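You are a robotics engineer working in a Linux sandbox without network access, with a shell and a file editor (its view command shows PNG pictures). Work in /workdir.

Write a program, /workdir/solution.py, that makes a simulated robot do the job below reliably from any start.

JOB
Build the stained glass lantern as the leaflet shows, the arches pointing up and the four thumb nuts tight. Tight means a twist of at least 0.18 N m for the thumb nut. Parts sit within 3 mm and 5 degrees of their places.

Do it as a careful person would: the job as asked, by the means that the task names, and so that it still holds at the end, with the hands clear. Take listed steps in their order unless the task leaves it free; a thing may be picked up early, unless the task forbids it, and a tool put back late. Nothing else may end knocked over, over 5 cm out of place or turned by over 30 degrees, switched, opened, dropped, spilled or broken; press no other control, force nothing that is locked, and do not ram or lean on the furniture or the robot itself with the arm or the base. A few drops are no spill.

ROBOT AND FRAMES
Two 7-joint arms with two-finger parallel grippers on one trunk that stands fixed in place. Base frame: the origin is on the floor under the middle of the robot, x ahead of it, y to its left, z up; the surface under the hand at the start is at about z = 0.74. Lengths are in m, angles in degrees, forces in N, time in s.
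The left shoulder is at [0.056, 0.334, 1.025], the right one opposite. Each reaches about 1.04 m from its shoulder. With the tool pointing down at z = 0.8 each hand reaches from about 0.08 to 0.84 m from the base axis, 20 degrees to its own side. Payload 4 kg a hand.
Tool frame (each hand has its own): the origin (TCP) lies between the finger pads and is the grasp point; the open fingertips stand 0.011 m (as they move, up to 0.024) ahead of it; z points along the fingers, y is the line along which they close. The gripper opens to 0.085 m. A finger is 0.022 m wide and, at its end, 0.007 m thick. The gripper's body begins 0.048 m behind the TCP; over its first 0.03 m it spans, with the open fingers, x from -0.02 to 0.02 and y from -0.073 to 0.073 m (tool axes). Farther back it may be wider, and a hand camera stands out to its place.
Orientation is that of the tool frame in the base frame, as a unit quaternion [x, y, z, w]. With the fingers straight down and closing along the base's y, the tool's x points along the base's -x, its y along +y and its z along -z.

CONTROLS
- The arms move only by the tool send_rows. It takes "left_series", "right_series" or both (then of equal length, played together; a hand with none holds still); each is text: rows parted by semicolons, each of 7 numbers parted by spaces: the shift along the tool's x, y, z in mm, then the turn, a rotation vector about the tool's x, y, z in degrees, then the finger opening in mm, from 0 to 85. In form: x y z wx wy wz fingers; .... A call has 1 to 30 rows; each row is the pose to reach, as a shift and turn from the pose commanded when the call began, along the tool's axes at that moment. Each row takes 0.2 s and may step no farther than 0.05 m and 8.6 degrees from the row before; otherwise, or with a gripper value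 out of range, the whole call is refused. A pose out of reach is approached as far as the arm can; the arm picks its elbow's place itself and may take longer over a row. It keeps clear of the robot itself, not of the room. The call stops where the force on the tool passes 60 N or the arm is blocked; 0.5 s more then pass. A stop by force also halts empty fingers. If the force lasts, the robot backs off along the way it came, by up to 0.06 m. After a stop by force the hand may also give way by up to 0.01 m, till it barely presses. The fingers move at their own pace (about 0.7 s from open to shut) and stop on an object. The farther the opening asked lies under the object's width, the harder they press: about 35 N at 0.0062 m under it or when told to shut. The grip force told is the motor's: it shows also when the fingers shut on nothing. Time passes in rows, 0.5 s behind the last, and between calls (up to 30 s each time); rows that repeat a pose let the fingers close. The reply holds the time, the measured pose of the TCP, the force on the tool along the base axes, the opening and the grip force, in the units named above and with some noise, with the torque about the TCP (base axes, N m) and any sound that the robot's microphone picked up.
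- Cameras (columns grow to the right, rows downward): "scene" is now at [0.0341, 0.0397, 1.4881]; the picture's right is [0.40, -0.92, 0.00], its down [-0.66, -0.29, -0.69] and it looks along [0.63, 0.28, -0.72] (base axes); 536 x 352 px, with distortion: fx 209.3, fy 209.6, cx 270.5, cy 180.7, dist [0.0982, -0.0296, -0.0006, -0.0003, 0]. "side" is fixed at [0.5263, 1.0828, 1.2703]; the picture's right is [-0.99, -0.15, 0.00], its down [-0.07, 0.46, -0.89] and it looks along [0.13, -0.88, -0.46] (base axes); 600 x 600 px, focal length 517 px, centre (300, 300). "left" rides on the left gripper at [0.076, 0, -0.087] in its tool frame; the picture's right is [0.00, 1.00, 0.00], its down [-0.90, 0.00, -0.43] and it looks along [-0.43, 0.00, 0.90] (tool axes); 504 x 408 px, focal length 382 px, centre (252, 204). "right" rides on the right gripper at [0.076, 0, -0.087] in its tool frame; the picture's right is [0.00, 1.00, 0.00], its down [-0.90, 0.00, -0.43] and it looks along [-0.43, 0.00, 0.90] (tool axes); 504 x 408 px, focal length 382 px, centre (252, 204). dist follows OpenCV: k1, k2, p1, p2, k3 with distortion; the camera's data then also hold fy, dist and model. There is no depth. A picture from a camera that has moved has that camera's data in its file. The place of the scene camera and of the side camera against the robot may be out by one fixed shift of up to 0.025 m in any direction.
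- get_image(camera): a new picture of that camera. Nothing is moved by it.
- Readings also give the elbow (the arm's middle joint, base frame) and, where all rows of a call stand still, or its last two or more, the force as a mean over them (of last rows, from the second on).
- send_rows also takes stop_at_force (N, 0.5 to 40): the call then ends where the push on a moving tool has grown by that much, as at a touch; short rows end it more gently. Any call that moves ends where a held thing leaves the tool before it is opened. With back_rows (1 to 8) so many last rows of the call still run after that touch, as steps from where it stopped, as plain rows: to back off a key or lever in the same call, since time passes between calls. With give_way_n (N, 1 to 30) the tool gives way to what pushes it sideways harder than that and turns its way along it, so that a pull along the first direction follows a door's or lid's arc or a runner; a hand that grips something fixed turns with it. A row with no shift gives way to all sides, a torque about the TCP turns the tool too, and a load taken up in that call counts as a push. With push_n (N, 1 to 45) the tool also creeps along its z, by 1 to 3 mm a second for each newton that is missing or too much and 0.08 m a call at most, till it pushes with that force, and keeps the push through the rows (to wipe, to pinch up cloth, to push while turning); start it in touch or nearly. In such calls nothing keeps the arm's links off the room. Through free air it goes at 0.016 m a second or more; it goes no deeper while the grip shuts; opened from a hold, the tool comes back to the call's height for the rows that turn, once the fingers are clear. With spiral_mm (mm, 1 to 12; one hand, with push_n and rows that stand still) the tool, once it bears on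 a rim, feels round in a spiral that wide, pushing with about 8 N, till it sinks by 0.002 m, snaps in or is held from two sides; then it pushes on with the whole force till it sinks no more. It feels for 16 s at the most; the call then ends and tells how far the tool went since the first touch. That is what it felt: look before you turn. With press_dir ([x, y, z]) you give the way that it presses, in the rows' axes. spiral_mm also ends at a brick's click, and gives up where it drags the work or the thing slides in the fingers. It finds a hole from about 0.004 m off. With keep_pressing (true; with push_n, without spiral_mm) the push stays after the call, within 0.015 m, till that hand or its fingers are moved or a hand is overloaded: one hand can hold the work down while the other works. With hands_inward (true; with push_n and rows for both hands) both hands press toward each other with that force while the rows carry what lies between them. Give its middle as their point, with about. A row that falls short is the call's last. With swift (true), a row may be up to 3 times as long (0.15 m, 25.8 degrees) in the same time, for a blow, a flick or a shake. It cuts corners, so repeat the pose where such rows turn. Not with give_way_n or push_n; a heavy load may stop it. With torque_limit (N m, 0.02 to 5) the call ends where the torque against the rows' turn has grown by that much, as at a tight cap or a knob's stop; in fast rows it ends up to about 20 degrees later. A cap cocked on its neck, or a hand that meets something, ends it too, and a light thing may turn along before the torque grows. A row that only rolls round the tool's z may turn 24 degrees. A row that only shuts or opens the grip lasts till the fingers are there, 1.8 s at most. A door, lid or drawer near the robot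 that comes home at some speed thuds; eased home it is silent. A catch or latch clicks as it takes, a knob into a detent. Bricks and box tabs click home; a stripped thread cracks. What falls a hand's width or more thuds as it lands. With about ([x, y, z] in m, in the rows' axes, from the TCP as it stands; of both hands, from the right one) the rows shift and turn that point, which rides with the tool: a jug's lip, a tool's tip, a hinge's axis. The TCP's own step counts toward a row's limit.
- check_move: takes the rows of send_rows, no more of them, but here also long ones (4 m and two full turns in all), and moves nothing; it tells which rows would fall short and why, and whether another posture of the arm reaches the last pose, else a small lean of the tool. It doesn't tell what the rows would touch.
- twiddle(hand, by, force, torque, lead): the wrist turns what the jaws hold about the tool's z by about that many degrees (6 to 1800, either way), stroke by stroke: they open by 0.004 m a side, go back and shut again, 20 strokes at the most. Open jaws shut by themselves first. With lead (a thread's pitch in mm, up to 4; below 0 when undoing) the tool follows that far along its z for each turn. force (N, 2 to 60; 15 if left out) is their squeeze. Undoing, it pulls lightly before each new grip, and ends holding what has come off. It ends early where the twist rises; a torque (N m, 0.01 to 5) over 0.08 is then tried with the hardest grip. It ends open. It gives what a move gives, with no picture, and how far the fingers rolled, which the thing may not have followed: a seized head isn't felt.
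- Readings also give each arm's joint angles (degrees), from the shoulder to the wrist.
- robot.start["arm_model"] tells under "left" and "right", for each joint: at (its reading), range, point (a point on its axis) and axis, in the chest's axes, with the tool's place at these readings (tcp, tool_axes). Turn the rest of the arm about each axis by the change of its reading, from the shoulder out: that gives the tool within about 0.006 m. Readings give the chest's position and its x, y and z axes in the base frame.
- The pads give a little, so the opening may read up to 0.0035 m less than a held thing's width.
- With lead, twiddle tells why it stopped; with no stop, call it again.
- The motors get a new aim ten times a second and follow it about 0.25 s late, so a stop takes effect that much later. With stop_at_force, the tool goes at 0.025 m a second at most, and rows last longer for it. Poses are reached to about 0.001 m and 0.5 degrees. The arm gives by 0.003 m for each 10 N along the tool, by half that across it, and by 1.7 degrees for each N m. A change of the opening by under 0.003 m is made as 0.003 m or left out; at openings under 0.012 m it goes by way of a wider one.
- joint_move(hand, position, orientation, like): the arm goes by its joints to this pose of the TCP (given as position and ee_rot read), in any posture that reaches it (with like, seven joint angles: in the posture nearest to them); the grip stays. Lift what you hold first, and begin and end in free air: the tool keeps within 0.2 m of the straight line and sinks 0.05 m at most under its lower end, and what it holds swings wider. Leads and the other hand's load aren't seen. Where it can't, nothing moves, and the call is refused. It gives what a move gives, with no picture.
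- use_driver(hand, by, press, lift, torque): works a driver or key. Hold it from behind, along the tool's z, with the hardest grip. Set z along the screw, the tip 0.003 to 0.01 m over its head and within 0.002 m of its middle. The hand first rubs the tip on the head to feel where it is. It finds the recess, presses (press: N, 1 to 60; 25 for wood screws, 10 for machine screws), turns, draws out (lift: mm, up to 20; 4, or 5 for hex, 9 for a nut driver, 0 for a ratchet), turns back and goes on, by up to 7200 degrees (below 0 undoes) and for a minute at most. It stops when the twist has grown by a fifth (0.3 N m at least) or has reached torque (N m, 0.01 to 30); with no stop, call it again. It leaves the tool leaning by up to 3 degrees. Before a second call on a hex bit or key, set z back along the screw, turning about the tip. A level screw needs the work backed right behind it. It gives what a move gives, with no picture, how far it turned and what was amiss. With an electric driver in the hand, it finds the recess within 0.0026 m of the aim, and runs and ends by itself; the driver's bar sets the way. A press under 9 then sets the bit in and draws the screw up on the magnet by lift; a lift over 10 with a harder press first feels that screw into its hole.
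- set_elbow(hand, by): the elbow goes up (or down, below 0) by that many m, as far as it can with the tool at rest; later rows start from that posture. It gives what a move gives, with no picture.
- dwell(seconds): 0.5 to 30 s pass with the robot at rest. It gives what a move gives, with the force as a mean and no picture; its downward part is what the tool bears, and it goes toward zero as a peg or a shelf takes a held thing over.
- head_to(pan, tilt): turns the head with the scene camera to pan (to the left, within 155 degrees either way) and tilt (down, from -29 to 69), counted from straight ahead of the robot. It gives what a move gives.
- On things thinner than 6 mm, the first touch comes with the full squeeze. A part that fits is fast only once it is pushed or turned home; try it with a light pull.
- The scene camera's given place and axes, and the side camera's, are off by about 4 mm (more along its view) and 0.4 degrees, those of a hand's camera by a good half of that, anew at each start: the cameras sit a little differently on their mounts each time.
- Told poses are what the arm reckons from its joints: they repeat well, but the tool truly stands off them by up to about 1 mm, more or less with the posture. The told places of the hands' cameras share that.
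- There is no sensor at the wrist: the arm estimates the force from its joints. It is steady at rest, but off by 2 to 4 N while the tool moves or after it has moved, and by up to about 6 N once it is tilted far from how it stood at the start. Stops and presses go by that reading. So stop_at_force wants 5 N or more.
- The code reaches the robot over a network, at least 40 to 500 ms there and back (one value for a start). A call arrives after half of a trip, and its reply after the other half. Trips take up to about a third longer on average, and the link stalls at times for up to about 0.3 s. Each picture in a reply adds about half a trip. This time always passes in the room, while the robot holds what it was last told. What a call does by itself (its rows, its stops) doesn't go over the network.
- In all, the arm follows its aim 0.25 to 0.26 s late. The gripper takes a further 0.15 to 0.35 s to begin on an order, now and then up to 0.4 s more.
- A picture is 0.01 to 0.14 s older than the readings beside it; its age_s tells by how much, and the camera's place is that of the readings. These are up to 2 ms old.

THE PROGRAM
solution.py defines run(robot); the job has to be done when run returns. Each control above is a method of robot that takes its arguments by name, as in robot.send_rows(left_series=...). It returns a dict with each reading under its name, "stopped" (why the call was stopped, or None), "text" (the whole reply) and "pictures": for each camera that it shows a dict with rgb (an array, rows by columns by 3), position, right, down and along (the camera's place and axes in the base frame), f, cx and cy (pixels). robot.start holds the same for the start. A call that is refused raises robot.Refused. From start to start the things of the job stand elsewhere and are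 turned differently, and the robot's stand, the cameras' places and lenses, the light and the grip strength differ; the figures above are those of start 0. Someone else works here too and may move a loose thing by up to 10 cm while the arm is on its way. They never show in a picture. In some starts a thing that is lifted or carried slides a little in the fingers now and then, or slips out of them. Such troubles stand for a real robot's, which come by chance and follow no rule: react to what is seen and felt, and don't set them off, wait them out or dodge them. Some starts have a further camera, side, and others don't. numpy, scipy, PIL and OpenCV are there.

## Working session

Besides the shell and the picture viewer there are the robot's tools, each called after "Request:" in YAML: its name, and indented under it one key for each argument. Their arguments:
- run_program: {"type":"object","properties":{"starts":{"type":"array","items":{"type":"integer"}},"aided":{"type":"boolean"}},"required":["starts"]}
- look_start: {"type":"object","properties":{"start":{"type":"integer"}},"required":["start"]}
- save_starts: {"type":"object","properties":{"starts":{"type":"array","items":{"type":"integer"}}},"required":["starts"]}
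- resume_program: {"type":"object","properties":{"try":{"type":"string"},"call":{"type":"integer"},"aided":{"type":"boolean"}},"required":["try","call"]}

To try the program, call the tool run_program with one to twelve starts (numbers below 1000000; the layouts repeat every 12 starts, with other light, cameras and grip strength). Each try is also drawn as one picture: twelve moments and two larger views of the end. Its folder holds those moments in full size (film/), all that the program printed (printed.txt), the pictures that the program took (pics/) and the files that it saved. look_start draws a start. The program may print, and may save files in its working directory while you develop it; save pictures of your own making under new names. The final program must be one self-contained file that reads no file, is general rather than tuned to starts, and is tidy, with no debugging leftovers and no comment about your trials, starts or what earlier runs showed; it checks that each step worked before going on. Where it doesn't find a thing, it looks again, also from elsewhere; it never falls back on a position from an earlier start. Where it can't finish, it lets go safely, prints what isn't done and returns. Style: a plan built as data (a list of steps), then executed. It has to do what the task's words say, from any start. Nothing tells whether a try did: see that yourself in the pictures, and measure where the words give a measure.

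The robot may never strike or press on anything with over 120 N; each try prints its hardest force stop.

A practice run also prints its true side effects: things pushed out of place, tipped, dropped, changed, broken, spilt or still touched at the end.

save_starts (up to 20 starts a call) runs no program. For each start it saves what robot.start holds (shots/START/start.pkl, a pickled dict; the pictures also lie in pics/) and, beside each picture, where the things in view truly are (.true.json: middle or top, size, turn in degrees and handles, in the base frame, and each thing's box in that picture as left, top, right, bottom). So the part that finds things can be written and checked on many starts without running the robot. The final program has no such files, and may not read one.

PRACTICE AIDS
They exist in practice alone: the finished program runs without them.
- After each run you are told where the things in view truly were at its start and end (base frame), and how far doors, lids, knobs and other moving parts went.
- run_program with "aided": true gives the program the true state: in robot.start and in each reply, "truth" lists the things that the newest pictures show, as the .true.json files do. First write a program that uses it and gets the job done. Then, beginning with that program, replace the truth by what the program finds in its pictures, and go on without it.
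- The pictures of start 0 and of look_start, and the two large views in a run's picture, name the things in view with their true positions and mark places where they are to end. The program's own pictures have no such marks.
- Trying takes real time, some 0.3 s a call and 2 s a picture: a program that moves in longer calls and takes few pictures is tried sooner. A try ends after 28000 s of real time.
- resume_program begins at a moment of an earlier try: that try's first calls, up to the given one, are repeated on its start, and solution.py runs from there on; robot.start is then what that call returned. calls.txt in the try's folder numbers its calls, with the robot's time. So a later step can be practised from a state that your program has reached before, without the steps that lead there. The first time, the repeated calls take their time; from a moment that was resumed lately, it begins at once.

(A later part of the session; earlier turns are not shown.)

```bash
cd /workdir && cat src/f_skills.py src/g_plan.py
```

```text
# ---------------------------------------------------------------- the work

SURVEY = [(480, 25, 0), (600, 33, 0), (720, 42, 0), (720, 42, 260), (600, 33, 260), (480, 25, 260)]
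TILTS = (0, 10, 20, 30, 40, 50)
BUILDING_REACH, PANE_REACH = 630.0, 705.0
NUT_TORQUE, THREAD_PITCH = 0.28, 1.0


class Builder:
    def __init__(self, robot):
        self.rig, self.bench = Rig(robot), Bench()
        self.parts = {}
        self.lost = []
        self.front_known = False

    @property
    def base(self):
        return self.bench.all_of(BASE)[0]

    def nearest_arm(self, place):
        return min(self.rig.arms, key=lambda arm: arm.distance(place))

    # ------------------------------------------------------------ getting about

    def survey(self):
        """Pictures of the whole table, from both hands at once."""
        views = []
        for x, tilt, sideways in SURVEY:
            goals = {arm: tool_pose((x, 260 * arm.side - 40 + sideways, 1090), 180, -tilt) for arm in self.rig.arms}
            if self.rig.play({arm: arm.route([goal, goal]) for arm, goal in goals.items()}):
                raise Trouble("an arm was stopped above the table")
            views += [arm.look() for arm in self.rig.arms]
        return views

    def park(self, arm):
        place = (400, 520 * arm.side, 1100)
        if norm(arm.aim[:3, 3] - place) > 20:
            self.arch(arm, tool_pose(place, 180))

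    def travel(self, arm, goal):
        self.park(self.rig.other(arm))
        self.arch(arm, goal)

    def arch(self, arm, goal):
        """Goes up, across and down, high enough to clear everything."""
        hand, obstacles = Hand(max(arm.gap, arm.opening), arm.load, arm.grip), self.bench.obstacles(arm.load)
        least = TABLE + (18 if arm.load is self.base else 128)
        for height in np.arange(least, TABLE + 300, 10):
            ends = [arm.within_reach(shift(z=max(height - hand.lowest(pose), 0)) @ pose, 6) for pose in (arm.aim, goal)]
            if not any(hand.meets(pose, obstacles, 10) for pose in ends[:1] + arm.line(*ends, step=20)):
                break
        arm.go(*ends, goal)
        arm.check_load()

    def view_of(self, arm, place, roll=0.0, height=220.0):
        """A slanting view of a place on the table; with no roll the camera looks back toward the robot."""
        yaw = arm.bearing(place) + 180 + roll
        self.travel(arm, arm.within_reach(tool_pose((*place[:2], TABLE + height), yaw) @ shift(x=0.35 * height - 20)))
        return arm.look()

    # ------------------------------------------------------------ getting ready

    def take_stock(self):
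        self.bench.take_stock(self.survey())
        self.bench.map_table()

    def study_rack(self):
        rack = self.bench.all_of(RACK)[0]
        arm = self.nearest_arm(rack.place)
        views = [self.view_of(arm, rack.place)]
        self.relocate(rack, views[0])
        views += [self.view_of(arm, rack.place, roll) for roll in (-135, 135)]
        if fit(rack, views, self.bench.pieces) < 0.6:
            raise Trouble("the pane rack has moved")
        self.bench.name_panes(views)

    def bring_base_within_reach(self):
        if self.nearest_arm(self.base.place).distance(self.base.place) > BUILDING_REACH:
            places, room = self.bench.spots(self.base)
            distance = np.min([arm.distance(places) for arm in self.rig.arms], axis=0)
            cost = np.linalg.norm(places - self.base.place[:2], axis=1) + 5 * np.maximum(20 - room, 0)
            self.carry_to(self.base, places, cost, (distance < BUILDING_REACH - 25) & (room > 8), spins=[0])

    def study_base(self, arm=None):
        """Looks at the base from all round, which shows the errors of the camera and where the plaque is."""
        arm = arm or self.nearest_arm(self.base.place)
        views = []
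        for roll in (-130, -65, 0, 65, 130):
            views.append(self.view_of(arm, self.base.place, roll))
            self.relocate(self.base, views[-1])
        calibrate(arm, views, self.base, self.bench.pieces)
        if not self.front_known:
            self.bench.face_front(self.base, views)
            self.front_known = True

    # ------------------------------------------------------------ finding things again

    def relocate(self, thing, view):
        """Finds the thing in a view. If it is gone, it is sought, and the step has to begin anew."""
        carrier = self.bench.carrier(thing)
        start = carrier.pose
        support = fit(carrier, [view], self.bench.pieces, (5, 5, 1.5, 0, 0, 5), widths=(12, 8, 5, 3, 2, 1.5))
        if support < 0.55:
            carrier.move_to(start)
            self.lost.append(carrier)
            raise Trouble(f"the {thing.name} is not where it was")
        carrier.move_to(shift(z=start[2, 3] - carrier.place[2]) @ carrier.pose)
        if thing is not carrier:
            fit(thing, [view], self.bench.pieces, (1, 1, 0.3, 1.5, 1.5, 2), widths=(5, 3, 2, 1.5))

    def find_again(self, thing):
        """Seeks a thing round the place where it was last known to be, and then all over the table."""
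        arm = next((arm for arm in self.rig.arms if arm.load), self.nearest_arm(thing.place))
        place = thing.place[:2].copy()
        views = [self.view_of(arm, place, roll, 330) for roll in (-100, 0, 100)]
        thing.move_to(standing(thing, TABLE))
        if not (self.bench.seek(thing, Chart(views, place - 240, place + 240))
                or self.bench.seek(thing, Chart(self.survey(), *TABLE_AREA))):
            raise Trouble(f"the {thing.name} was not found")

    def recover(self):
        """After a trouble: frees the hands and finds what has gone astray."""
        for arm in self.rig.arms:
            arm.aim = arm.pose
            if arm.load and not arm.holds():
                if self.bench.carrier(arm.load) is arm.load:
                    arm.load.move_to(arm.pose @ inverse(arm.grip))
                    self.lost.append(arm.load)
                self.let_go(arm)
            elif not arm.load:
                self.withdraw(arm)
        while self.lost:
            self.find_again(self.lost[0])
            self.lost.pop(0)

    # ------------------------------------------------------------ taking and setting down

    def take(self, thing, hold):
        arm = hold.arm
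        arm.opening = 85.0
        for distance in (130, 32):
            (self.travel if distance == 130 else Arm.creep)(arm, arm.within_reach(backed(hold.grasp(thing), distance), 5))
            self.relocate(thing, arm.look())
        arm.set_opening(open_width(hold.width))
        arm.creep(backed(hold.grasp(thing), 30), hold.grasp(thing))
        arm.set_opening(0.0)
        x, _, z = moved(inverse(hold.grasp(thing)), arm.pose[:3, 3])
        arm.hold, arm.grip = hold, hold.grip @ shift(x, 0, z)
        if not arm.holds():
            arm.set_opening(open_width(hold.width))
            raise Trouble(f"the fingers missed the {thing.name}")
        arm.load = thing

    def lift(self, arm):
        self.bench.put(arm.load)
        arm.go(shift(*(arm.aim @ inverse(arm.grip))[:3, 2] * 20) @ arm.aim, step=8.0)
        arm.check_load()

    def see_load(self, arm, view):
        """Finds how the load sits in the fingers."""
        thing = arm.load
        support = fit(thing, [view], self.bench.pieces, (2, 0.6, 2, 0.3, 2, 0.3), view.tool, (8, 5, 3, 2, 1.5, 1.5))
        arm.grip = inverse(thing.pose) @ view.tool
        return support

    def let_go(self, arm):
        arm.set_opening(open_width(arm.hold.width) - 6)
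        arm.load = None
        self.withdraw(arm)

    def withdraw(self, arm):
        if arm.aim[2, 3] < TABLE + 260:
            arm.go(arm.within_reach(backed(arm.aim, 32), 5), step=10.0)
            arm.opening = 85.0
            arm.go(arm.within_reach(backed(arm.aim, 70), 5))
        arm.opening = 85.0

    def carry_to(self, thing, places, cost, allowed, spins=None):
        """Sets the thing down at the cheapest of the allowed places that an arm can take it to."""
        for index in np.argsort(np.where(allowed, cost, np.inf))[:np.count_nonzero(allowed)][:120:15]:
            seat = placed(*places[index], TABLE, swing_and_yaw(thing.pose)[1])
            hold = choose_hold(self.bench, self.rig.arms, thing, seat, 25, TILTS, spins or range(0, 360, 15))
            if hold:
                break
        else:
            raise Trouble(f"the {thing.name} cannot be brought nearer")
        arm = hold.arm
        self.take(thing, hold)
        self.lift(arm)
        self.travel(arm, shift(z=22) @ seat @ hold.spin @ arm.grip)
        self.see_load(arm, arm.look())
        arm.creep(shift(z=7) @ seat @ hold.spin @ arm.grip)
        arm.lower(9)
        thing.move_to(seat @ hold.spin)
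        self.let_go(arm)

    def draw_rack(self, pane):
        """Pulls the rack by its nearest pane, till a farther one is within reach."""
        rack, arm = self.bench.carrier(pane), self.nearest_arm(pane.place)
        handle = min(rack.riders, key=lambda rider: arm.distance(rider.place))
        way = placed(0, 0, 0, arm.bearing(pane.place))[:3, 0] * -np.clip(arm.distance(pane.place) - PANE_REACH, 10, 45)
        hold = choose_hold(self.bench, [arm], handle, shift(*way) @ handle.pose, 0, (0,), (0,))
        if not hold:
            raise Trouble("the pane rack is out of reach")
        self.take(handle, hold)
        try:
            arm.go(shift(*way) @ arm.aim, step=4.0, stop_at_force=20)
        finally:
            rack.move_to(shift(*(arm.pose @ inverse(arm.grip))[:2, 3] - handle.place[:2]) @ rack.pose)
            self.let_go(arm)

    def bring_nearer(self, thing):
        if thing.kind is PANE:
            return self.draw_rack(thing)
        places, room = self.bench.spots(thing)
        cost = np.linalg.norm(places - thing.place[:2], axis=1) + 3 * np.maximum(45 - room, 0)
        self.carry_to(thing, places, cost, (self.nearest_arm(self.base.place).distance(places) < 660) & (room > 25))

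    # ------------------------------------------------------------ mounting

    def hold_for(self, thing, step):
        period = thing.kind.period or 15
        return choose_hold(self.bench, self.rig.arms, thing, self.base.pose @ step.seat, step.drop + 8,
                           (0,) if thing.kind is NUT else TILTS, range(0, 360, period))

    def fetch(self, step):
        """Lifts a part for this step, in a hold that will do for mounting it. Tells which arm has it."""
        spare = [piece for piece in self.bench.pieces if piece.name == step.part and piece not in self.base.riders]
        spare.sort(key=lambda piece: self.nearest_arm(self.base.place).distance(piece.place))
        for thing in spare:
            hold = self.hold_for(thing, step)
            if hold:
                break
        else:
            thing = spare[0]
            self.bring_nearer(thing)
            hold = self.hold_for(thing, step)
        if not hold:
            raise Trouble(f"no arm can bring the {thing.name} to its place")
        if not hold.arm.calibrated:
            self.study_base(hold.arm)
        self.take(thing, hold)
        self.lift(hold.arm)
        return hold.arm

    def mount(self, step):
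        arm = next((arm for arm in self.rig.arms if arm.load), None) or self.fetch(step)
        thing, seat = arm.load, step.seat @ arm.hold.spin
        self.insert(arm, seat, step.drop)
        if thing.kind is NUT:
            self.screw_on(arm)
        self.let_go(arm)
        self.bench.put(thing, self.base)
        self.inspect(arm, thing, seat)

    def see_base(self, view):
        self.base.move_to(standing(self.base, TABLE))
        return fit(self.base, [view], self.bench.pieces, (2, 2, 0.7, 0, 0, 1), widths=(6, 3, 2, 1.5))

    def entry(self, view, kind, seat, height):
        """Where a part must be at this height above its seat; a pane goes by the grooves, for the posts have play."""
        goal = self.base.pose @ shift(z=height) @ seat
        if kind is not PANE:
            return goal
        grooves = []
        for side in (-1, 1):
            groove = moved(self.base.pose @ seat, (40 * side, 0, POST_TOP - PLATE_TOP))
            post = min(self.bench.all_of(POST), key=lambda post: norm(moved(post.pose, POST_LENGTH * UP) - groove))
            upright = self.base.pose @ placed(*moved(seat, (ROD_SPACING * side, 0, -POCKET_DEPTH)))
            post.move_to(upright)
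            fit(post, [view], self.bench.pieces, (0.5, 0.5, 0.5, 0.1, 0.1, 3), upright @ shift(z=POST_LENGTH), (4, 3, 2, 1.5))
            grooves.append(moved(post.pose @ inverse(upright), groove))
        return placed(*np.mean(grooves, axis=0)[:2], goal[2, 3], heading(grooves[1] - grooves[0]))

    def align(self, arm, seat, height):
        """Brings the load above its seat, till one picture shows both as they should be."""
        arm.creep(self.base.pose @ shift(z=height + 6) @ seat @ arm.grip)
        for attempt in range(6):
            view = arm.look()
            self.see_base(view)
            goal = self.entry(view, arm.load.kind, seat, height)
            error = inverse(arm.load.pose) @ goal
            square = norm(turn_of(error)[:2]) < 0.6 and abs(turn_of(error)[2]) < 0.4
            if square and norm(error[:2, 3]) < 0.3 + 0.08 * attempt and abs(error[2, 3]) < 1.2:
                return
            correction = shift(*goal[:3, 3] - arm.load.place) if square else goal @ inverse(arm.load.pose)
            arm.go(shift(z=5) @ correction @ arm.aim, correction @ arm.aim, step=6.0, free=False)

    def insert(self, arm, seat, drop):
        above = max(drop + 22, ROD_TOP + 15 - seat[2, 3])
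        beside = shift(*seat[:2, 3] * (1.3 if arm.load.kind in (POST, PANE) else 0), above) @ seat
        self.travel(arm, arm.within_reach(self.base.pose @ beside @ arm.grip, 5))
        view = arm.look()
        self.see_load(arm, view)
        self.relocate(self.base, view)
        if arm.load.kind in (POST, PANE):
            arm.go(arm.within_reach(self.base.pose @ shift(z=above) @ seat @ arm.grip, 5), step=20.0)
        self.align(arm, seat, drop + 3)
        start, left = arm.aim, (inverse(self.base.pose @ seat) @ arm.load.pose)[2, 3]
        left -= arm.lower(min(11, left + 1))
        if left > drop - (1.5 if arm.load.kind is NUT else 4):
            arm.go(start, step=5.0)
            raise Trouble(f"the {arm.load.name} does not go in")
        for force in (12, 18, 24):
            if left > 1 and arm.load.kind is not NUT:
                left -= arm.lower(left + 1, step=4.0, force=force)

    def screw_on(self, arm):
        for _ in range(6):
            stopped = self.rig.call("twiddle", hand=arm.name, by=1800, force=15, torque=NUT_TORQUE, lead=THREAD_PITCH)
            arm.aim = arm.pose
            if stopped:
                break

    def inspect(self, arm, thing, seat):
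        view = arm.look()
        thing.move_to(self.base.pose @ seat)
        self.see_base(view)
        support = fit(thing, [view], self.bench.pieces, (1.5, 1.5, 2, 1, 1, 2), widths=(8, 5, 3, 2, 1.5))
        error = inverse(self.base.pose @ seat) @ thing.pose
        thing.move_to(self.base.pose @ seat)
        return support, error


# ---------------------------------------------------------------- the plan

@dataclass(frozen=True, eq=False)
class Step:
    """A part goes to its seat on the base, straight down; it meets its guides when it is drop above the seat."""
    part: str
    seat: np.ndarray
    drop: float


POST_FOOT = PLATE_TOP - POCKET_DEPTH
POST_TOP = POST_FOOT + POST_LENGTH
CROWN_TOP = POST_TOP + CROWN_THICKNESS

PLAN = [
    Step("candle", shift(z=PLATE_TOP), 9),
    *[Step("post", shift(x, y, POST_FOOT), ROD_TOP - POST_FOOT) for x, y in CORNERS],
    Step("green pane", placed(0, ROD_SPACING, PLATE_TOP, 0), POST_TOP - PLATE_TOP),
    Step("yellow pane", placed(-ROD_SPACING, 0, PLATE_TOP, 90), POST_TOP - PLATE_TOP),
    Step("red pane", placed(ROD_SPACING, 0, PLATE_TOP, 90), POST_TOP - PLATE_TOP),
    Step("blue pane", placed(0, -ROD_SPACING, PLATE_TOP, 0), POST_TOP - PLATE_TOP),
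    Step("crown plate", shift(z=POST_TOP), ROD_TOP - POST_TOP),
    *[Step("thumb nut", shift(x, y, CROWN_TOP), ROD_TOP - CROWN_TOP) for x, y in CORNERS],
    Step("roof", shift(z=POST_TOP + COLLAR_TOP - 8), 8),
]


TRIES = 7


def attempt(builder, action, *arguments):
    """Does one step, anew after each trouble. Tells whether it was done."""
    for tried in range(TRIES):
        try:
            if tried:
                builder.recover()
            action(builder, *arguments)
            return True
        except Trouble as trouble:
            print(f"Trouble: {trouble}")
            if "was not found" in str(trouble):
                break
    return False


def run(robot):
    builder = Builder(robot)
    steps = [(Builder.take_stock,), (Builder.bring_base_within_reach,), (Builder.study_base,), (Builder.study_rack,)]
    for step in steps + [(Builder.mount, step) for step in PLAN]:
        if not attempt(builder, *step):
            print("Not done")
            break
    for arm in builder.rig.arms:
        builder.park(arm)
```

```bash
cd /workdir && cat dev/hook.py dev/lib.py dev/ov.py dev/mock.py dev/plan.py; cat tr.py; ls runs | tail -30
```

```text
# ======== dev hooks
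QUICK=True
import pickle as _pk, time as _tm, traceback as _tb, os as _os, builtins as _bi
np.set_printoptions(precision=2, suppress=True, linewidth=200)
_LOG=[]; _SH=[]; _ST={'n':0,'call':0,'b':None}
def log(*a):
    _LOG.append(' '.join(str(x) for x in a))
def _six(p): return np.r_[p[:3,3],turn_of(p)]
def _xy(p):
    s,y=swing_and_yaw(p); return np.r_[p[:3,3],s[:2],y]
def _overlay(v,things,others,name):
    sc=2; im=cv2.resize((255*(v.rgb[:,:,::-1]/255)**0.8).astype(np.uint8),None,fx=sc,fy=sc,interpolation=cv2.INTER_CUBIC)
    for t in things:
        for u in (v.pixels(v.edges_of(t,others)[:,:3])+.5)*sc-.5: cv2.circle(im,(int(round(u[0])),int(round(u[1]))),1,(0,255,0),-1)
    cv2.imwrite(name,im,[1,88])
_vi=View.__init__
def _view_init(s,pic,arm):
    _vi(s,pic,arm); s.n=len(_SH)
    b=_ST['b']
    _SH.append(dict(pic={**pic,'rgb':cv2.imencode('.jpg',pic['rgb'],[1,97,cv2.IMWRITE_JPEG_SAMPLING_FACTOR,cv2.IMWRITE_JPEG_SAMPLING_FACTOR_444])[1]},h=arm.name,tag='',r={k:v for k,v in arm.rig.reading.items() if k not in('pictures','text','truth')},
        mount=arm.mount_error.copy(),mount0=arm.mount,grip=arm.grip,cal=arm.calibrated,things=[(p.kind.name,p.name,s.tool@inverse(arm.grip) if p is arm.load else p.pose.copy(),p is arm.load) for p in b.bench.pieces],fits=[]))
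View.__init__=_view_init
_fit=fit
def fit(thing,views,others,spread=ON_TABLE,frame=None,*a,**k):
    p0=thing.pose.copy(); s=_fit(thing,views,others,spread,frame,*a,**k)
    if not _ST.get('quiet'):
        F=shift(*p0[:3,3]) if frame is None else frame
        log('   fit v%d'%views[0].n,thing.name,'%.2f'%s,'n',len(views[0].edges_of(thing,others)),'d',_six(inverse(F)@thing.pose@inverse(p0)@F),'at',_xy(thing.pose))
        _SH[views[0].n]['fits'].append((thing.name,[(p.kind.name,p.pose.copy()) for p in thing.pieces]))
    return s
def _wrap(cls,name,show=None,quiet=False):
    f=getattr(cls,name)
    def g(s,*a,**k):
        if quiet: _ST['quiet']=True
        if show is None: log('*',name,*[x.name if hasattr(x,'name') else x.part if hasattr(x,'part') else '' for x in a],'| call',_ST['call'],'t',s.rig.reading['time'] if hasattr(s,'rig') else '')
        try: r=f(s,*a,**k)
        except Trouble as e:
            if not getattr(e,'seen',0): e.seen=1; log('!! TROUBLE in',name,':',e,'| call',_ST['call'])
            raise
        finally:
            if quiet: _ST['quiet']=False
        if show: log('  ',name,show(s,r,*a,**k))
        return r
    setattr(cls,name,g)
for _n in ('mount','carry_to','study_base','survey','draw_rack','recover','find_again'):
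    if hasattr(Builder,_n): _wrap(Builder,_n)
_wrap(Bench,'seek',lambda s,r,t,*a,**k:(t.name,r,_xy(t.pose)),quiet=True)
_wrap(Bench,'name_panes',lambda s,r,*a:([(p.name,p.place[:2].round()) for p in s.all_of(PANE)],np.sort(r,1)[:,-2:].T if r is not None else ''))
_wrap(Bench,'face_front',lambda s,r,b,*a:(r,_xy(b.pose)))
_wrap(Arm,'lower',lambda s,r,d,*a,**k:('%.1f went %.2f'%(d,r),'F',s.force,(s.rig.reading['stopped'] or '')[:90]))
_wrap(Builder,'take',lambda s,r,t,h:(h.arm.name,'tilt %.0f roll %.0f spare %.0f gap %.1f'%(lean_of(h.arm.pose@DOWNWARD),h.arm.roll(h.arm.pose),h.arm.spare_reach(h.arm.pose),h.arm.gap),h.arm.force,h.arm.reading('joint angles')))
_wrap(Builder,'align',lambda s,r,a,t,h,*x,**k:(_six(inverse(s.base.pose@shift(z=h)@t)@a.load.pose),'spare %.0f'%a.spare_reach(a.pose),a.force))
_wrap(Builder,'inspect',lambda s,r,a,t,seat,*x:(t.name,_six(r[1])))
_cal=calibrate
def calibrate(*a):
    c=_cal(*a); log('   calib',c[6:12] if c is not None else _six(a[0].mount_error),'per view',np.abs(c[12:]).reshape(-1,3).max(0) if c is not None else ''); return c
_call=Rig.call
_KEYS={'time','stopped','text','pictures','truth','fingers rolled','strokes'}
def _rcall(s,control,**k):
    if control=='twiddle' and QUICK: k['by']=140
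    r=_call(s,control,**k); R=s.reading
    if control=='twiddle': log('   >> twiddle',r,R.get('fingers rolled'),R[k['hand']+'_position'],'t',R['time'])
    elif r and k.get('stop_at_force') not in (7,): log('   >>',control,r[:110],'| t',R['time'],'call',_ST['call'],[(a.pose[:3,3].round(),a.gap) for a in s.arms])
    new=[x for x in R if x not in _KEYS and not x.startswith(('left','right','chest','head'))]
    if new: log('   ~~',{x:R[x] for x in new},'call',_ST['call'])
    if control=='twiddle' and QUICK: return 'quick'
    return r
Rig.call=_rcall
def _state(b):
    P=b.bench.pieces; ix=lambda t:P.index(t) if t in P else None
    arms=[dict({k:v for k,v in vars(a).items() if k not in('rig','load','hold')},load=ix(a.load),hold=a.hold and {k:v for k,v in vars(a.hold).items() if k!='arm'}) for a in b.rig.arms]
    return _pk.dumps(dict(pieces=[(p.kind.name,p.name,p.pose,[ix(r) for r in p.riders]) for p in P],things=[ix(t) for t in b.bench.things],arms=arms,lost=[ix(t) for t in b.lost],
        bare=np.packbits(b.bench.bare) if hasattr(b.bench,'bare') else None,reading={k:v for k,v in b.rig.reading.items() if k not in('pictures','truth')},step=_ST.get('step'),front=b.front_known))
_STATES={}
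_att=attempt
def attempt(b,*a):
    _ST['step']=_ST.get('step',-1)+1; _STATES[_ST['call']]=_state(b); return _att(b,*a)
_rec=Builder.recover
def _recover(b):
    _STATES[_ST['call']]=_state(b); return _rec(b)
Builder.recover=_recover
_bi_init=Builder.__init__
def _binit(s,*a): _ST['b']=s; _bi_init(s,*a)
Builder.__init__=_binit
class _Proxy:
    def __init__(s,r): s._r=r
    def __getattr__(s,n):
        f=getattr(s._r,n)
        if n in('start','Refused'): return f
        def g(**k):
            _ST['call']+=1; return f(**k)
        return g
_run=run
def run(robot):
    t0=_tm.process_time()
    try: _run(_Proxy(robot))
    except BaseException:
        log(_tb.format_exc()[-1200:]); print(_tb.format_exc()[-300:])
    log('cpu',round(_tm.process_time()-t0),'calls',_ST['call'],'pics',len(_SH))
    open('log.txt','w').write('\n'.join(_LOG)+'\n'); _pk.dump(_SH,open('shots.pkl','wb')); _pk.dump(_STATES,open('states.pkl','wb'))
import sys,glob,pickle,time; sys.path.insert(0,'/workdir/dev'); sys.path.insert(0,'/workdir')
exec(''.join(open(f).read() for f in sorted(glob.glob('/workdir/src/*.py'))))
from sh import load, mont
from tr import truth
np.set_printoptions(precision=2,suppress=True,linewidth=170)
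class FakeArm:
    def __init__(s,name): s.name=name; s.mount_error=np.eye(4); s.calibrated=False; s.load=None
def views_of(S,arms=None):
    arms=arms or {h:FakeArm(h) for h in('left','right')}; out=[]
    for s in S:
        h=s['h'];r=s['r'];a=arms[h]
        a.pose=shift(*np.array(r[h+'_position'])*1000);a.pose[:3,:3]=Rotation.from_quat(r[h+'_ee_rot']).as_matrix();a.gap=r[h+'_finger_gap']*1000
        a.mount=s.get('mount0') if 'mount0' in s else shift(76,0,-87)@turn(-19.97,-19.97,88.37)
        if a.load: a.grip=inverse(a.load.pose)@camera_pose(s['pic'])@inverse(a.mount)
        out.append(View(s['pic'],a))
    return out
def overlay(v,things,others=None,scale=2,crop=True,gamma=0.8):
    im=cv2.resize((255*(v.rgb[:,:,::-1]/255)**gamma).astype(np.uint8),None,fx=scale,fy=scale,interpolation=cv2.INTER_CUBIC)
    U=[]
    for t in things:
        uv=(v.pixels(v.edges_of(t,others or things)[:,:3])+.5)*scale-.5; U.append(uv)
        for u in uv: im[min(int(round(u[1])),im.shape[0]-1),min(int(round(u[0])),im.shape[1]-1)]=(0,255,0); cv2.circle(im,(int(round(u[0])),int(round(u[1]))),1 if scale>1.5 else 0,(0,255,0),-1)
    U=np.vstack(U)
    if crop and len(U):
        lo=np.maximum(U.min(0)-25,0).astype(int); hi=(U.max(0)+25).astype(int); im=im[lo[1]:hi[1],lo[0]:hi[0]]
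    return im
def xyyaw(p): return np.r_[p[:3,3],swing_and_yaw(p)[1],swing_and_yaw(p)[0][:2]]
def bias(views,t,others=()):
    A=[];B=[];W=[]
    for i,v in enumerate(views):
        e=v.edges_of(t,others);o,c,g=v.measure(e,1.5);ok=(c>0.07)&(abs(o)<1)
        A.append((o*v.polarity)[ok]);B.append(o[ok])
    A=np.hstack(A);B=np.hstack(B);return round(float(np.median(A)),3),round(float(np.median(abs(B))),3),len(A)
# python3 dev/ov.py RUN v1 v2 ... : overlays of the fits made in these views
exec(open('/workdir/dev/lib.py').read())
KINDS={k.name:k for k in list(globals().values()) if isinstance(k,Kind)}
def shots(run):
    S=pickle.load(open(sorted(glob.glob(f'/workdir/runs/{run}*/shots.pkl'),key=len)[0],'rb'))
    return S
def getview(s):
    if s['pic']['rgb'].ndim<3: s['pic']['rgb']=cv2.imdecode(s['pic']['rgb'],1)
    a=FakeArm(s['h']); a.mount_error=s['mount']; a.calibrated=s['cal']
    T=[Thing(KINDS[k],p,n) for k,n,p,l in s['things']]
    a.load=next((t for t,x in zip(T,s['things']) if x[3]),None)
    return views_of([s],{s['h']:a})[0],T
def fitted(s):
    v,T=getview(s); out=[]
    for name,pcs in s['fits']:
        for k,p in pcs:
            t=min([t for t in T if t.kind.name==k],key=lambda t:norm(t.place-p[:3,3]),default=None)
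            if t is None: t=Thing(KINDS[k],p); T.append(t)
            t.pose=p
            if t not in out: out.append(t)
    if v.load: v.load_solids=v.load.solids(1)
    return v,T,out
if __name__=='__main__':
    import argparse
    a=argparse.ArgumentParser();a.add_argument('run');a.add_argument('i',nargs='*',type=int);a.add_argument('-c',type=int,default=3);a.add_argument('-s',type=float,default=1.2);a.add_argument('-n',action='store_true');a.add_argument('--crop',type=int,nargs=4)
    a=a.parse_args();S=shots(a.run);ims=[]
    for i in a.i:
        v,T,out=fitted(S[i])
        im=overlay(v,out,T,a.s,False) if out and not a.n else cv2.resize((255*(v.rgb[:,:,::-1]/255)**.8).astype(np.uint8),None,fx=a.s,fy=a.s,interpolation=cv2.INTER_CUBIC)
        if a.crop: c=(np.array(a.crop)*a.s).astype(int); im=im[c[1]:c[3],c[0]:c[2]].copy()
        cv2.putText(im,str(i),(3,14),0,0.5,(0,255,255),1); ims.append(im)
    mont(ims,min(a.c,len(ims)),'/workdir/v/m.png')
# offline: whole control flow on a kinematic stand-in (no vision)
exec(open('/workdir/dev/plan.py').read().split("if __name__")[0])
class Mock(FR):
    def __init__(s,n):
        FR.__init__(s,n); s.r=dict(s.start); s.P={}; s.t=0; s.calls=0; s.minz=1e9; s.hook=None
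        for h in('left','right'):
            s.P[h]=shift(*np.array(s.r[h+'_position'])*1000); s.P[h][:3,:3]=Rotation.from_quat(s.r[h+'_ee_rot']).as_matrix()
        s.roll={h:None for h in s.P}
    def reply(s,stopped=None):
        for h,P in s.P.items(): s.r[h+'_position']=P[:3,3]/1000; s.r[h+'_ee_rot']=Rotation.from_matrix(P[:3,:3]).as_quat()
        for a in s.b.rig.arms: s.r[a.name+'_joint angles']=[0]*6+[-a.roll_sign*a.roll(s.P[a.name])]
        s.r['stopped']=stopped; s.r['time']=s.t; s.calls+=1; return dict(s.r)
    def send_rows(s,stop_at_force=None,**k):
        dur=0
        for a in s.b.rig.arms:
            h=a.name
            if h+'_series' not in k: continue
            rows=np.array([[float(x) for x in r.split()] for r in k[h+'_series'].split(';')]); assert len(rows)<=30
            last=np.eye(4); d=0
            for r in rows:
                T=shift(*r[:3])@turn(*r[3:6]); st=norm(T[:3,3]-last[:3,3])
                assert st<=50 and norm(turn_of(inverse(last)@T))<=8.6,('step',st,turn_of(inverse(last)@T)); last=T
                d+=max(.2,st/25 if stop_at_force else 0)
                if a.spare_reach(s.P[h]@T)<0: print('   OUT OF REACH',h,(s.P[h]@T)[:3,3])
            s.P[h]=s.P[h]@last; dur=max(dur,d)
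            s.r[h+'_finger_gap']=(rows[-1,6] if rows[-1,6]>0 else s.width)/1000
        s.t+=dur+.8
        return s.reply(s.hook and s.hook(s))
    def twiddle(s,**k): s.t+=12; return s.reply('torque')
    def get_image(s,camera):
        a=[a for a in s.b.rig.arms if a.name==camera][0]; C=shift(*a.offset)@s.P[camera]@a.mount; s.t+=.4
        return {'pictures':{camera:dict(rgb=np.full((408,504,3),128,np.uint8),position=C[:3,3]/1000,right=C[:3,0],down=C[:3,1],along=C[:3,2],f=382,cx=252,cy=204)}}
def fit(*a,**k): return 1.0
def calibrate(arm,*a): arm.calibrated=True
Bench.face_front=Bench.name_panes=lambda *a:None
_take=Builder.take
def take(s,t,h): s.rig.robot.width=h.width; print(t.name[:6]+':%s%.0f'%(h.arm.name[0],lean_of(h.grasp(t)@DOWNWARD)),end=' '); return _take(s,t,h)
Builder.take=take
B0=Builder
def mock(n,prepare=None):
    global Builder
    Builder=B0; w=world(n); m=Mock(n); b=B0(m); b.bench=w.bench; m.b=b
    if prepare: prepare(b,m)
    B0.take_stock=lambda s:s.survey()
    class Make:
        def __call__(s,r): return b
        def __getattr__(s,n): return getattr(B0,n)
    Builder=Make(); t0=time.time(); print(n,end=' '); run(m); Builder=B0; print('| t %.0f calls %d cpu %.0f'%(m.t,m.calls,time.time()-t0),flush=True)
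if __name__=='__main__':
    for n in sys.argv[1:]: mock(int(n))
# offline: planner on the 12 layouts
exec(open('/workdir/dev/lib.py').read())
class FR:
    class Refused(Exception): pass
    def __init__(s,n): s.start=pickle.load(open(f'/workdir/shots/{n}/start.pkl','rb'))
def world(n):
    b=Builder(FR(n)); S=pickle.load(open(f'/workdir/runs/009_start{n}/shots.pkl','rb'))
    try:
        th,bare=pickle.load(open(f'/tmp/w{n}.pkl','rb')); K={k.name:k for k,_ in KIT}
        for k,p in th: t=new_thing(K[k]); t.move_to(p); b.bench.things.append(t)
        b.bench.chart=Chart([],*TABLE_AREA); b.bench.bare=bare
    except FileNotFoundError:
        b.bench.take_stock(views_of(S)); b.bench.map_table()
        pickle.dump(([(t.kind.name,t.pose) for t in b.bench.things],b.bench.bare),open(f'/tmp/w{n}.pkl','wb'))
    T=truth(n)
    for p in b.bench.all_of(PANE): p.name=min([t for t in T if 'pane' in t['name']],key=lambda t:norm(np.array(t['centre'][:2])*1000-p.place[:2]))['name']
    tb=[t for t in T if 'base' in t['name']][0]; b.base.pose=placed(*b.base.place,tb['yaw'])
    for a in b.rig.arms: a.calibrated=True
    return b
if __name__=='__main__':
  for n in range(12):
    b=world(n); L=b.rig.arms[0]; out=[]
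    def carry(thing,places,cost,allowed,spins=None):
        for index in np.argsort(np.where(allowed, cost, np.inf))[:np.count_nonzero(allowed)][:120:15]:
            seat = placed(*places[index], TABLE, swing_and_yaw(thing.pose)[1])
            hold = choose_hold(b.bench, b.rig.arms, thing, seat, 25, TILTS, spins or range(0, 360, 15))
            if hold: out.append('[carry %s %s %s t%.0f]'%(thing.name,(seat[:2,3]-thing.place[:2]).round(),hold.arm.name[0],lean_of(hold.grip@DOWNWARD))); thing.move_to(seat); return
        out.append('[CANNOT carry %s]'%thing.name)
    b.carry_to=carry
    b.bring_base_within_reach()
    for step in PLAN:
        t=b.part_for(step); h=b.hold_for(t,step)
        if not h and t.kind not in(PANE,POST): b.bring_nearer(t); h=b.hold_for(t,step)
        out.append(t.name[:4]+':'+('%s%.0f'%(h.arm.name[0],lean_of(h.grip@DOWNWARD)) if h else 'NONE(%.0f)'%L.distance(t.place)))
        b.bench.put(t,b.base); t.move_to(b.base.pose@step.seat)
    print(n,'base',b.base.place[:2].round(),'rack',xyyaw(b.bench.all_of(RACK)[0].pose)[[0,1,3]].round(),' '.join(out),flush=True)
import json,glob,pickle,sys
def truth(s):
    T=[]
    for f in sorted(glob.glob(f'/workdir/shots/{s}/pics/*.true.json')):
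        for t in json.load(open(f))['things']:
            if not any(u['name']==t['name'] and u['centre']==t['centre'] for u in T): T.append(t)
    return T
if __name__=='__main__':
  for s in sys.argv[1:]:
    d=pickle.load(open(f'shots/{s}/start.pkl','rb'))
    print('--',s,d['left_position'],d['left_ee_rot'],d['right_position'],d['right_ee_rot'],d['chest position'],d['head pan, tilt'])
    for t in sorted(truth(s),key=lambda t:t['name']):
        print('  ',t['name'],t['centre'],t['size'],t['yaw'],t['tilt'],t['foot_top_z'],{k:v for k,v in t.items() if k not in('name','centre','size','yaw','tilt','foot_top_z','box')} or '')
008_start23
008_start31
008_start34
009_start0
009_start1
009_start10
009_start11
009_start2
009_start3
009_start4
009_start5
009_start6
009_start7
009_start8
009_start9
010_start10
011_start10
012_start10
013_start36
013_start37
013_start38
013_start39
013_start40
013_start41
013_start42
013_start43
013_start44
013_start45
013_start46
013_start47
```

```bash
cd /workdir && for n in 38 45; do echo == $n; grep -v '~~' runs/013_start$n/log.txt | awk '/mount crown/{f=1} f' | head -42 | cut -c1-190; done
```

```text
== 38
* mount crown plate | call 257 t 526.1
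   fit v82 crown plate 0.94 n 519 d [ 2.69 -0.17  1.19 -0.    0.    0.06] at [611.31 506.54 741.19  -0.     0.    81.03]
   fit v83 crown plate 0.82 n 503 d [ 0.    0.18  1.2  -0.    0.    0.01] at [611.31 506.72 741.2   -0.     0.    81.03]
   take ('left', 'tilt 0 roll 19 spare 158 gap 56.8', array([-0.3,  2.5, -0.2]), array([ -6.3,  54.5,  21.9,  77.2, -22.4,  52.5,  -2.5]))
   fit v84 crown plate 0.75 n 457 d [ 0.88  0.03 -1.64 -0.02 -0.1  -0.05] at [602.04 212.96 897.88   0.31   0.18   9.87]
   fit v84 base 0.00 n 0 d [ 0.  0. -0.  0.  0.  0.] at [601.77 213.4  739.94  -0.     0.     9.58]
!! TROUBLE in mount : the base is not where it was | call 267
* recover | call 267 t 547.0
* find_again base | call 267 t 547.0
   seek ('base', False, array([601.77, 213.4 , 740.  ,  -0.  ,  -0.  ,   9.58]))
* survey | call 273 t 561.0
   seek ('base', np.True_, array([602.78, 210.55, 740.  ,  -0.  ,  -0.  ,   9.71]))
* mount crown plate | call 291 t 580.7
   fit v100 crown plate 0.75 n 457 d [-0.01 -0.01 -0.   -0.01 -0.04  0.  ] at [602.93 210.8  896.44   0.     0.03   9.83]
   fit v100 base 0.00 n 0 d [-0. -0.  0.  0.  0.  0.] at [602.78 210.55 740.    -0.    -0.     9.71]
!! TROUBLE in mount : the base is not where it was | call 294
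* recover | call 294 t 595.1
* find_again base | call 294 t 595.1
   seek ('base', False, array([602.78, 210.55, 740.  ,   0.  ,   0.  ,   9.71]))
* survey | call 300 t 609.8
   seek ('base', np.True_, array([603.3 , 211.86, 740.  ,  -0.  ,   0.  ,  14.04]))
* mount crown plate | call 318 t 629.7
   fit v116 crown plate 0.76 n 456 d [ 0.02 -0.01  0.02 -0.   -0.08  0.  ] at [602.89 211.57 896.89   0.12  -0.06  13.93]
   fit v116 base 0.00 n 0 d [ 0. -0.  0.  0. -0.  0.] at [603.3  211.86 740.    -0.     0.    14.04]
!! TROUBLE in mount : the base is not where it was | call 321
* recover | call 321 t 642.8
* find_again base | call 321 t 642.8
   seek ('base', False, array([603.3 , 211.86, 740.  ,   0.  ,  -0.  ,  14.04]))
* survey | call 327 t 657.2
   seek ('base', np.True_, array([603.09, 212.01, 740.  ,   0.  ,  -0.  , 104.18]))
* mount crown plate | call 345 t 678.7
   fit v132 crown plate 0.75 n 456 d [ 0.04  0.01  0.01  0.01 -0.11  0.02] at [602.58 211.55 897.12  -0.18  -0.01 103.97]
   fit v132 base 0.00 n 0 d [-0.  0.  0. -0. -0.  0.] at [603.09 212.01 740.     0.    -0.   104.18]
!! TROUBLE in mount : the base is not where it was | call 348
* recover | call 348 t 693.6
* find_again base | call 348 t 693.6
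   seek ('base', False, array([603.09, 212.01, 740.  ,   0.  ,   0.  , 104.18]))
* survey | call 355 t 711.9
   seek ('base', np.True_, array([ 602.74,  210.79,  740.  ,   -0.  ,    0.  , -170.36]))
* mount crown plate | call 373 t 731.9
   fit v148 crown plate 0.74 n 456 d [-0.06  0.03  0.    0.03  0.   -0.  ] at [ 602.62  210.09  896.89   -0.12   -0.17 -170.51]
   fit v148 base 0.00 n 0 d [ 0. -0.  0.  0. -0. -0.] at [ 602.74  210.79  740.     -0.      0.   -170.36]
== 45
* mount crown plate | call 263 t 514.6
   fit v88 crown plate 0.97 n 474 d [-0.94  1.03  1.82 -0.    0.   -0.02] at [424.34 260.28 741.82  -0.     0.    65.81]
   fit v89 crown plate 0.80 n 453 d [ 0.01  0.17  1.96 -0.    0.   -0.01] at [424.35 260.45 741.96  -0.     0.    65.8 ]
   take ('right', 'tilt 0 roll 23 spare 35 gap 56.4', array([ 0.5, -0.9,  0.5]), array([ 54. ,  70.4, -15.1,  38.6,  14.7,  72. ,  17.2]))
   fit v90 crown plate 0.71 n 394 d [ 0.94 -1.03 -1.35  0.01 -0.43 -0.02] at [594.78  58.32 897.56  -0.25   0.7    1.16]
   fit v90 base 0.70 n 516 d [ 1.4  -3.72  0.31 -0.    0.    0.12] at [596.79  53.19 740.05  -0.     0.   -89.02]
   fit v91 base 0.70 n 364 d [-0.26  0.23  0.01  0.   -0.   -0.1 ] at [596.53  53.42 740.01   0.    -0.   -89.13]
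   fit v92 base 0.74 n 333 d [ 0.03 -0.23  0.    0.   -0.    0.01] at [596.56  53.19 740.     0.    -0.   -89.12]
   align (array([ 0.23, -0.05, -0.33, -0.24,  0.25, -0.22]), 'spare 47', array([ 0.2,  0.8, -3.1]))
   lower ('11.0 went 1.30', 'F', array([ 0.6,  1.2, -1.1]), 'stopped in row 6 (right hand): the force on the tool changed by as much as was asked; the ')
!! TROUBLE in mount : the crown plate does not go in | call 280
* recover | call 280 t 549.6
* mount crown plate | call 280 t 549.6
   fit v93 crown plate 0.79 n 393 d [ 0.17 -0.12 -0.19  0.06  0.04 -0.03] at [596.06  52.93 897.01  -0.23   0.01   1.03]
   fit v93 base 0.74 n 420 d [ 0.04 -0.2   0.18  0.    0.    0.01] at [596.6   52.99 740.19   0.     0.   -89.11]
   fit v94 base 0.67 n 379 d [ 0.18  0.26  0.05  0.    0.   -0.01] at [596.78  53.25 740.05   0.     0.   -89.12]
   fit v95 base 0.73 n 304 d [-0.07 -0.12  0.03  0.    0.   -0.03] at [596.71  53.13 740.03   0.     0.   -89.15]
   fit v96 base 0.72 n 326 d [-0.01  0.03  0.    0.   -0.    0.01] at [596.7   53.16 740.     0.    -0.   -89.14]
   align (array([ 0.03,  0.36, -0.04, -0.24, -0.02,  0.17]), 'spare 48', array([-0.4,  0.2, -3.8]))
   lower ('11.0 went 1.30', 'F', array([-0.4,  0.2, -1.4]), 'stopped in row 6 (right hand): the force on the tool changed by as much as was asked; the ')
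!! TROUBLE in mount : the crown plate does not go in | call 290
* recover | call 290 t 561.0
* mount crown plate | call 290 t 561.0
   fit v97 crown plate 0.79 n 392 d [ 0.02  0.    0.01  0.04 -0.15 -0.12] at [595.64  53.36 897.86  -0.25   0.2    0.62]
   fit v97 base 0.72 n 435 d [0.12 0.22 0.15 0.   0.   0.05] at [596.81  53.38 740.16   0.     0.   -89.09]
   fit v98 base 0.72 n 390 d [ 0.1  -0.41  0.04  0.    0.   -0.01] at [596.91  52.98 740.04   0.     0.   -89.11]
   fit v99 base 0.73 n 321 d [-0.25  0.3   0.01  0.   -0.   -0.  ] at [596.67  53.27 740.01   0.    -0.   -89.11]
   fit v100 base 0.74 n 348 d [ 0.01 -0.01  0.02  0.   -0.   -0.03] at [596.68  53.27 740.02   0.    -0.   -89.14]
   align (array([-0.33,  0.12,  0.25, -0.27,  0.21, -0.22]), 'spare 47', array([ 0.2, -0.8, -3.5]))
   lower ('11.0 went 1.80', 'F', array([ 0.7,  0.1, -1.7]), 'stopped in row 7 (right hand): the force on the tool changed by as much as was asked; the ')
!! TROUBLE in mount : the crown plate does not go in | call 300
* recover | call 300 t 572.6
* mount crown plate | call 300 t 572.6
   fit v101 crown plate 0.76 n 391 d [-0.04 -0.01  0.    0.01 -0.05 -0.16] at [595.07  52.63 897.37  -0.32  -0.07   1.28]
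   fit v101 base 0.75 n 444 d [-0.01  0.12  0.12  0.    0.    0.07] at [596.67  53.39 740.14   0.     0.   -89.07]
   fit v102 base 0.71 n 401 d [-0.03 -0.27  0.03  0.    0.   -0.03] at [596.64  53.11 740.03   0.     0.   -89.09]
   fit v103 base 0.76 n 310 d [ 0.06  0.11  0.03  0.    0.   -0.07] at [596.7   53.22 740.03   0.     0.   -89.16]
   fit v104 base 0.74 n 340 d [-0.05 -0.19  0.04  0.    0.    0.02] at [596.65  53.04 740.04   0.     0.   -89.14]
   fit v105 base 0.75 n 335 d [-0.07  0.2   0.02  0.   -0.    0.03] at [596.58  53.23 740.02   0.    -0.   -89.11]
   fit v106 base 0.72 n 315 d [-0.11  0.26  0.03 -0.    0.   -0.03] at [596.47  53.49 740.03  -0.     0.   -89.14]
   align (array([ 0.35, -0.25, -0.21, -0.33, -0.03, -0.09]), 'spare 48', array([ 0.8,  0.4, -3. ]))
   lower ('11.0 went 1.30', 'F', array([ 0.7, -0.3, -1.5]), 'stopped in row 7 (right hand): the force on the tool changed by as much as was asked; the ')
```

```bash
cd /workdir && python3 dev/ov.py 013_start45 90 92 96 106 -c 2 -s 1.7 && cp v/m.png v/a.png && python3 dev/ov.py 013_start38 83 84 -c 2 -s 1.5 && cp v/m.png v/b.png
```

```text
(no output)
```

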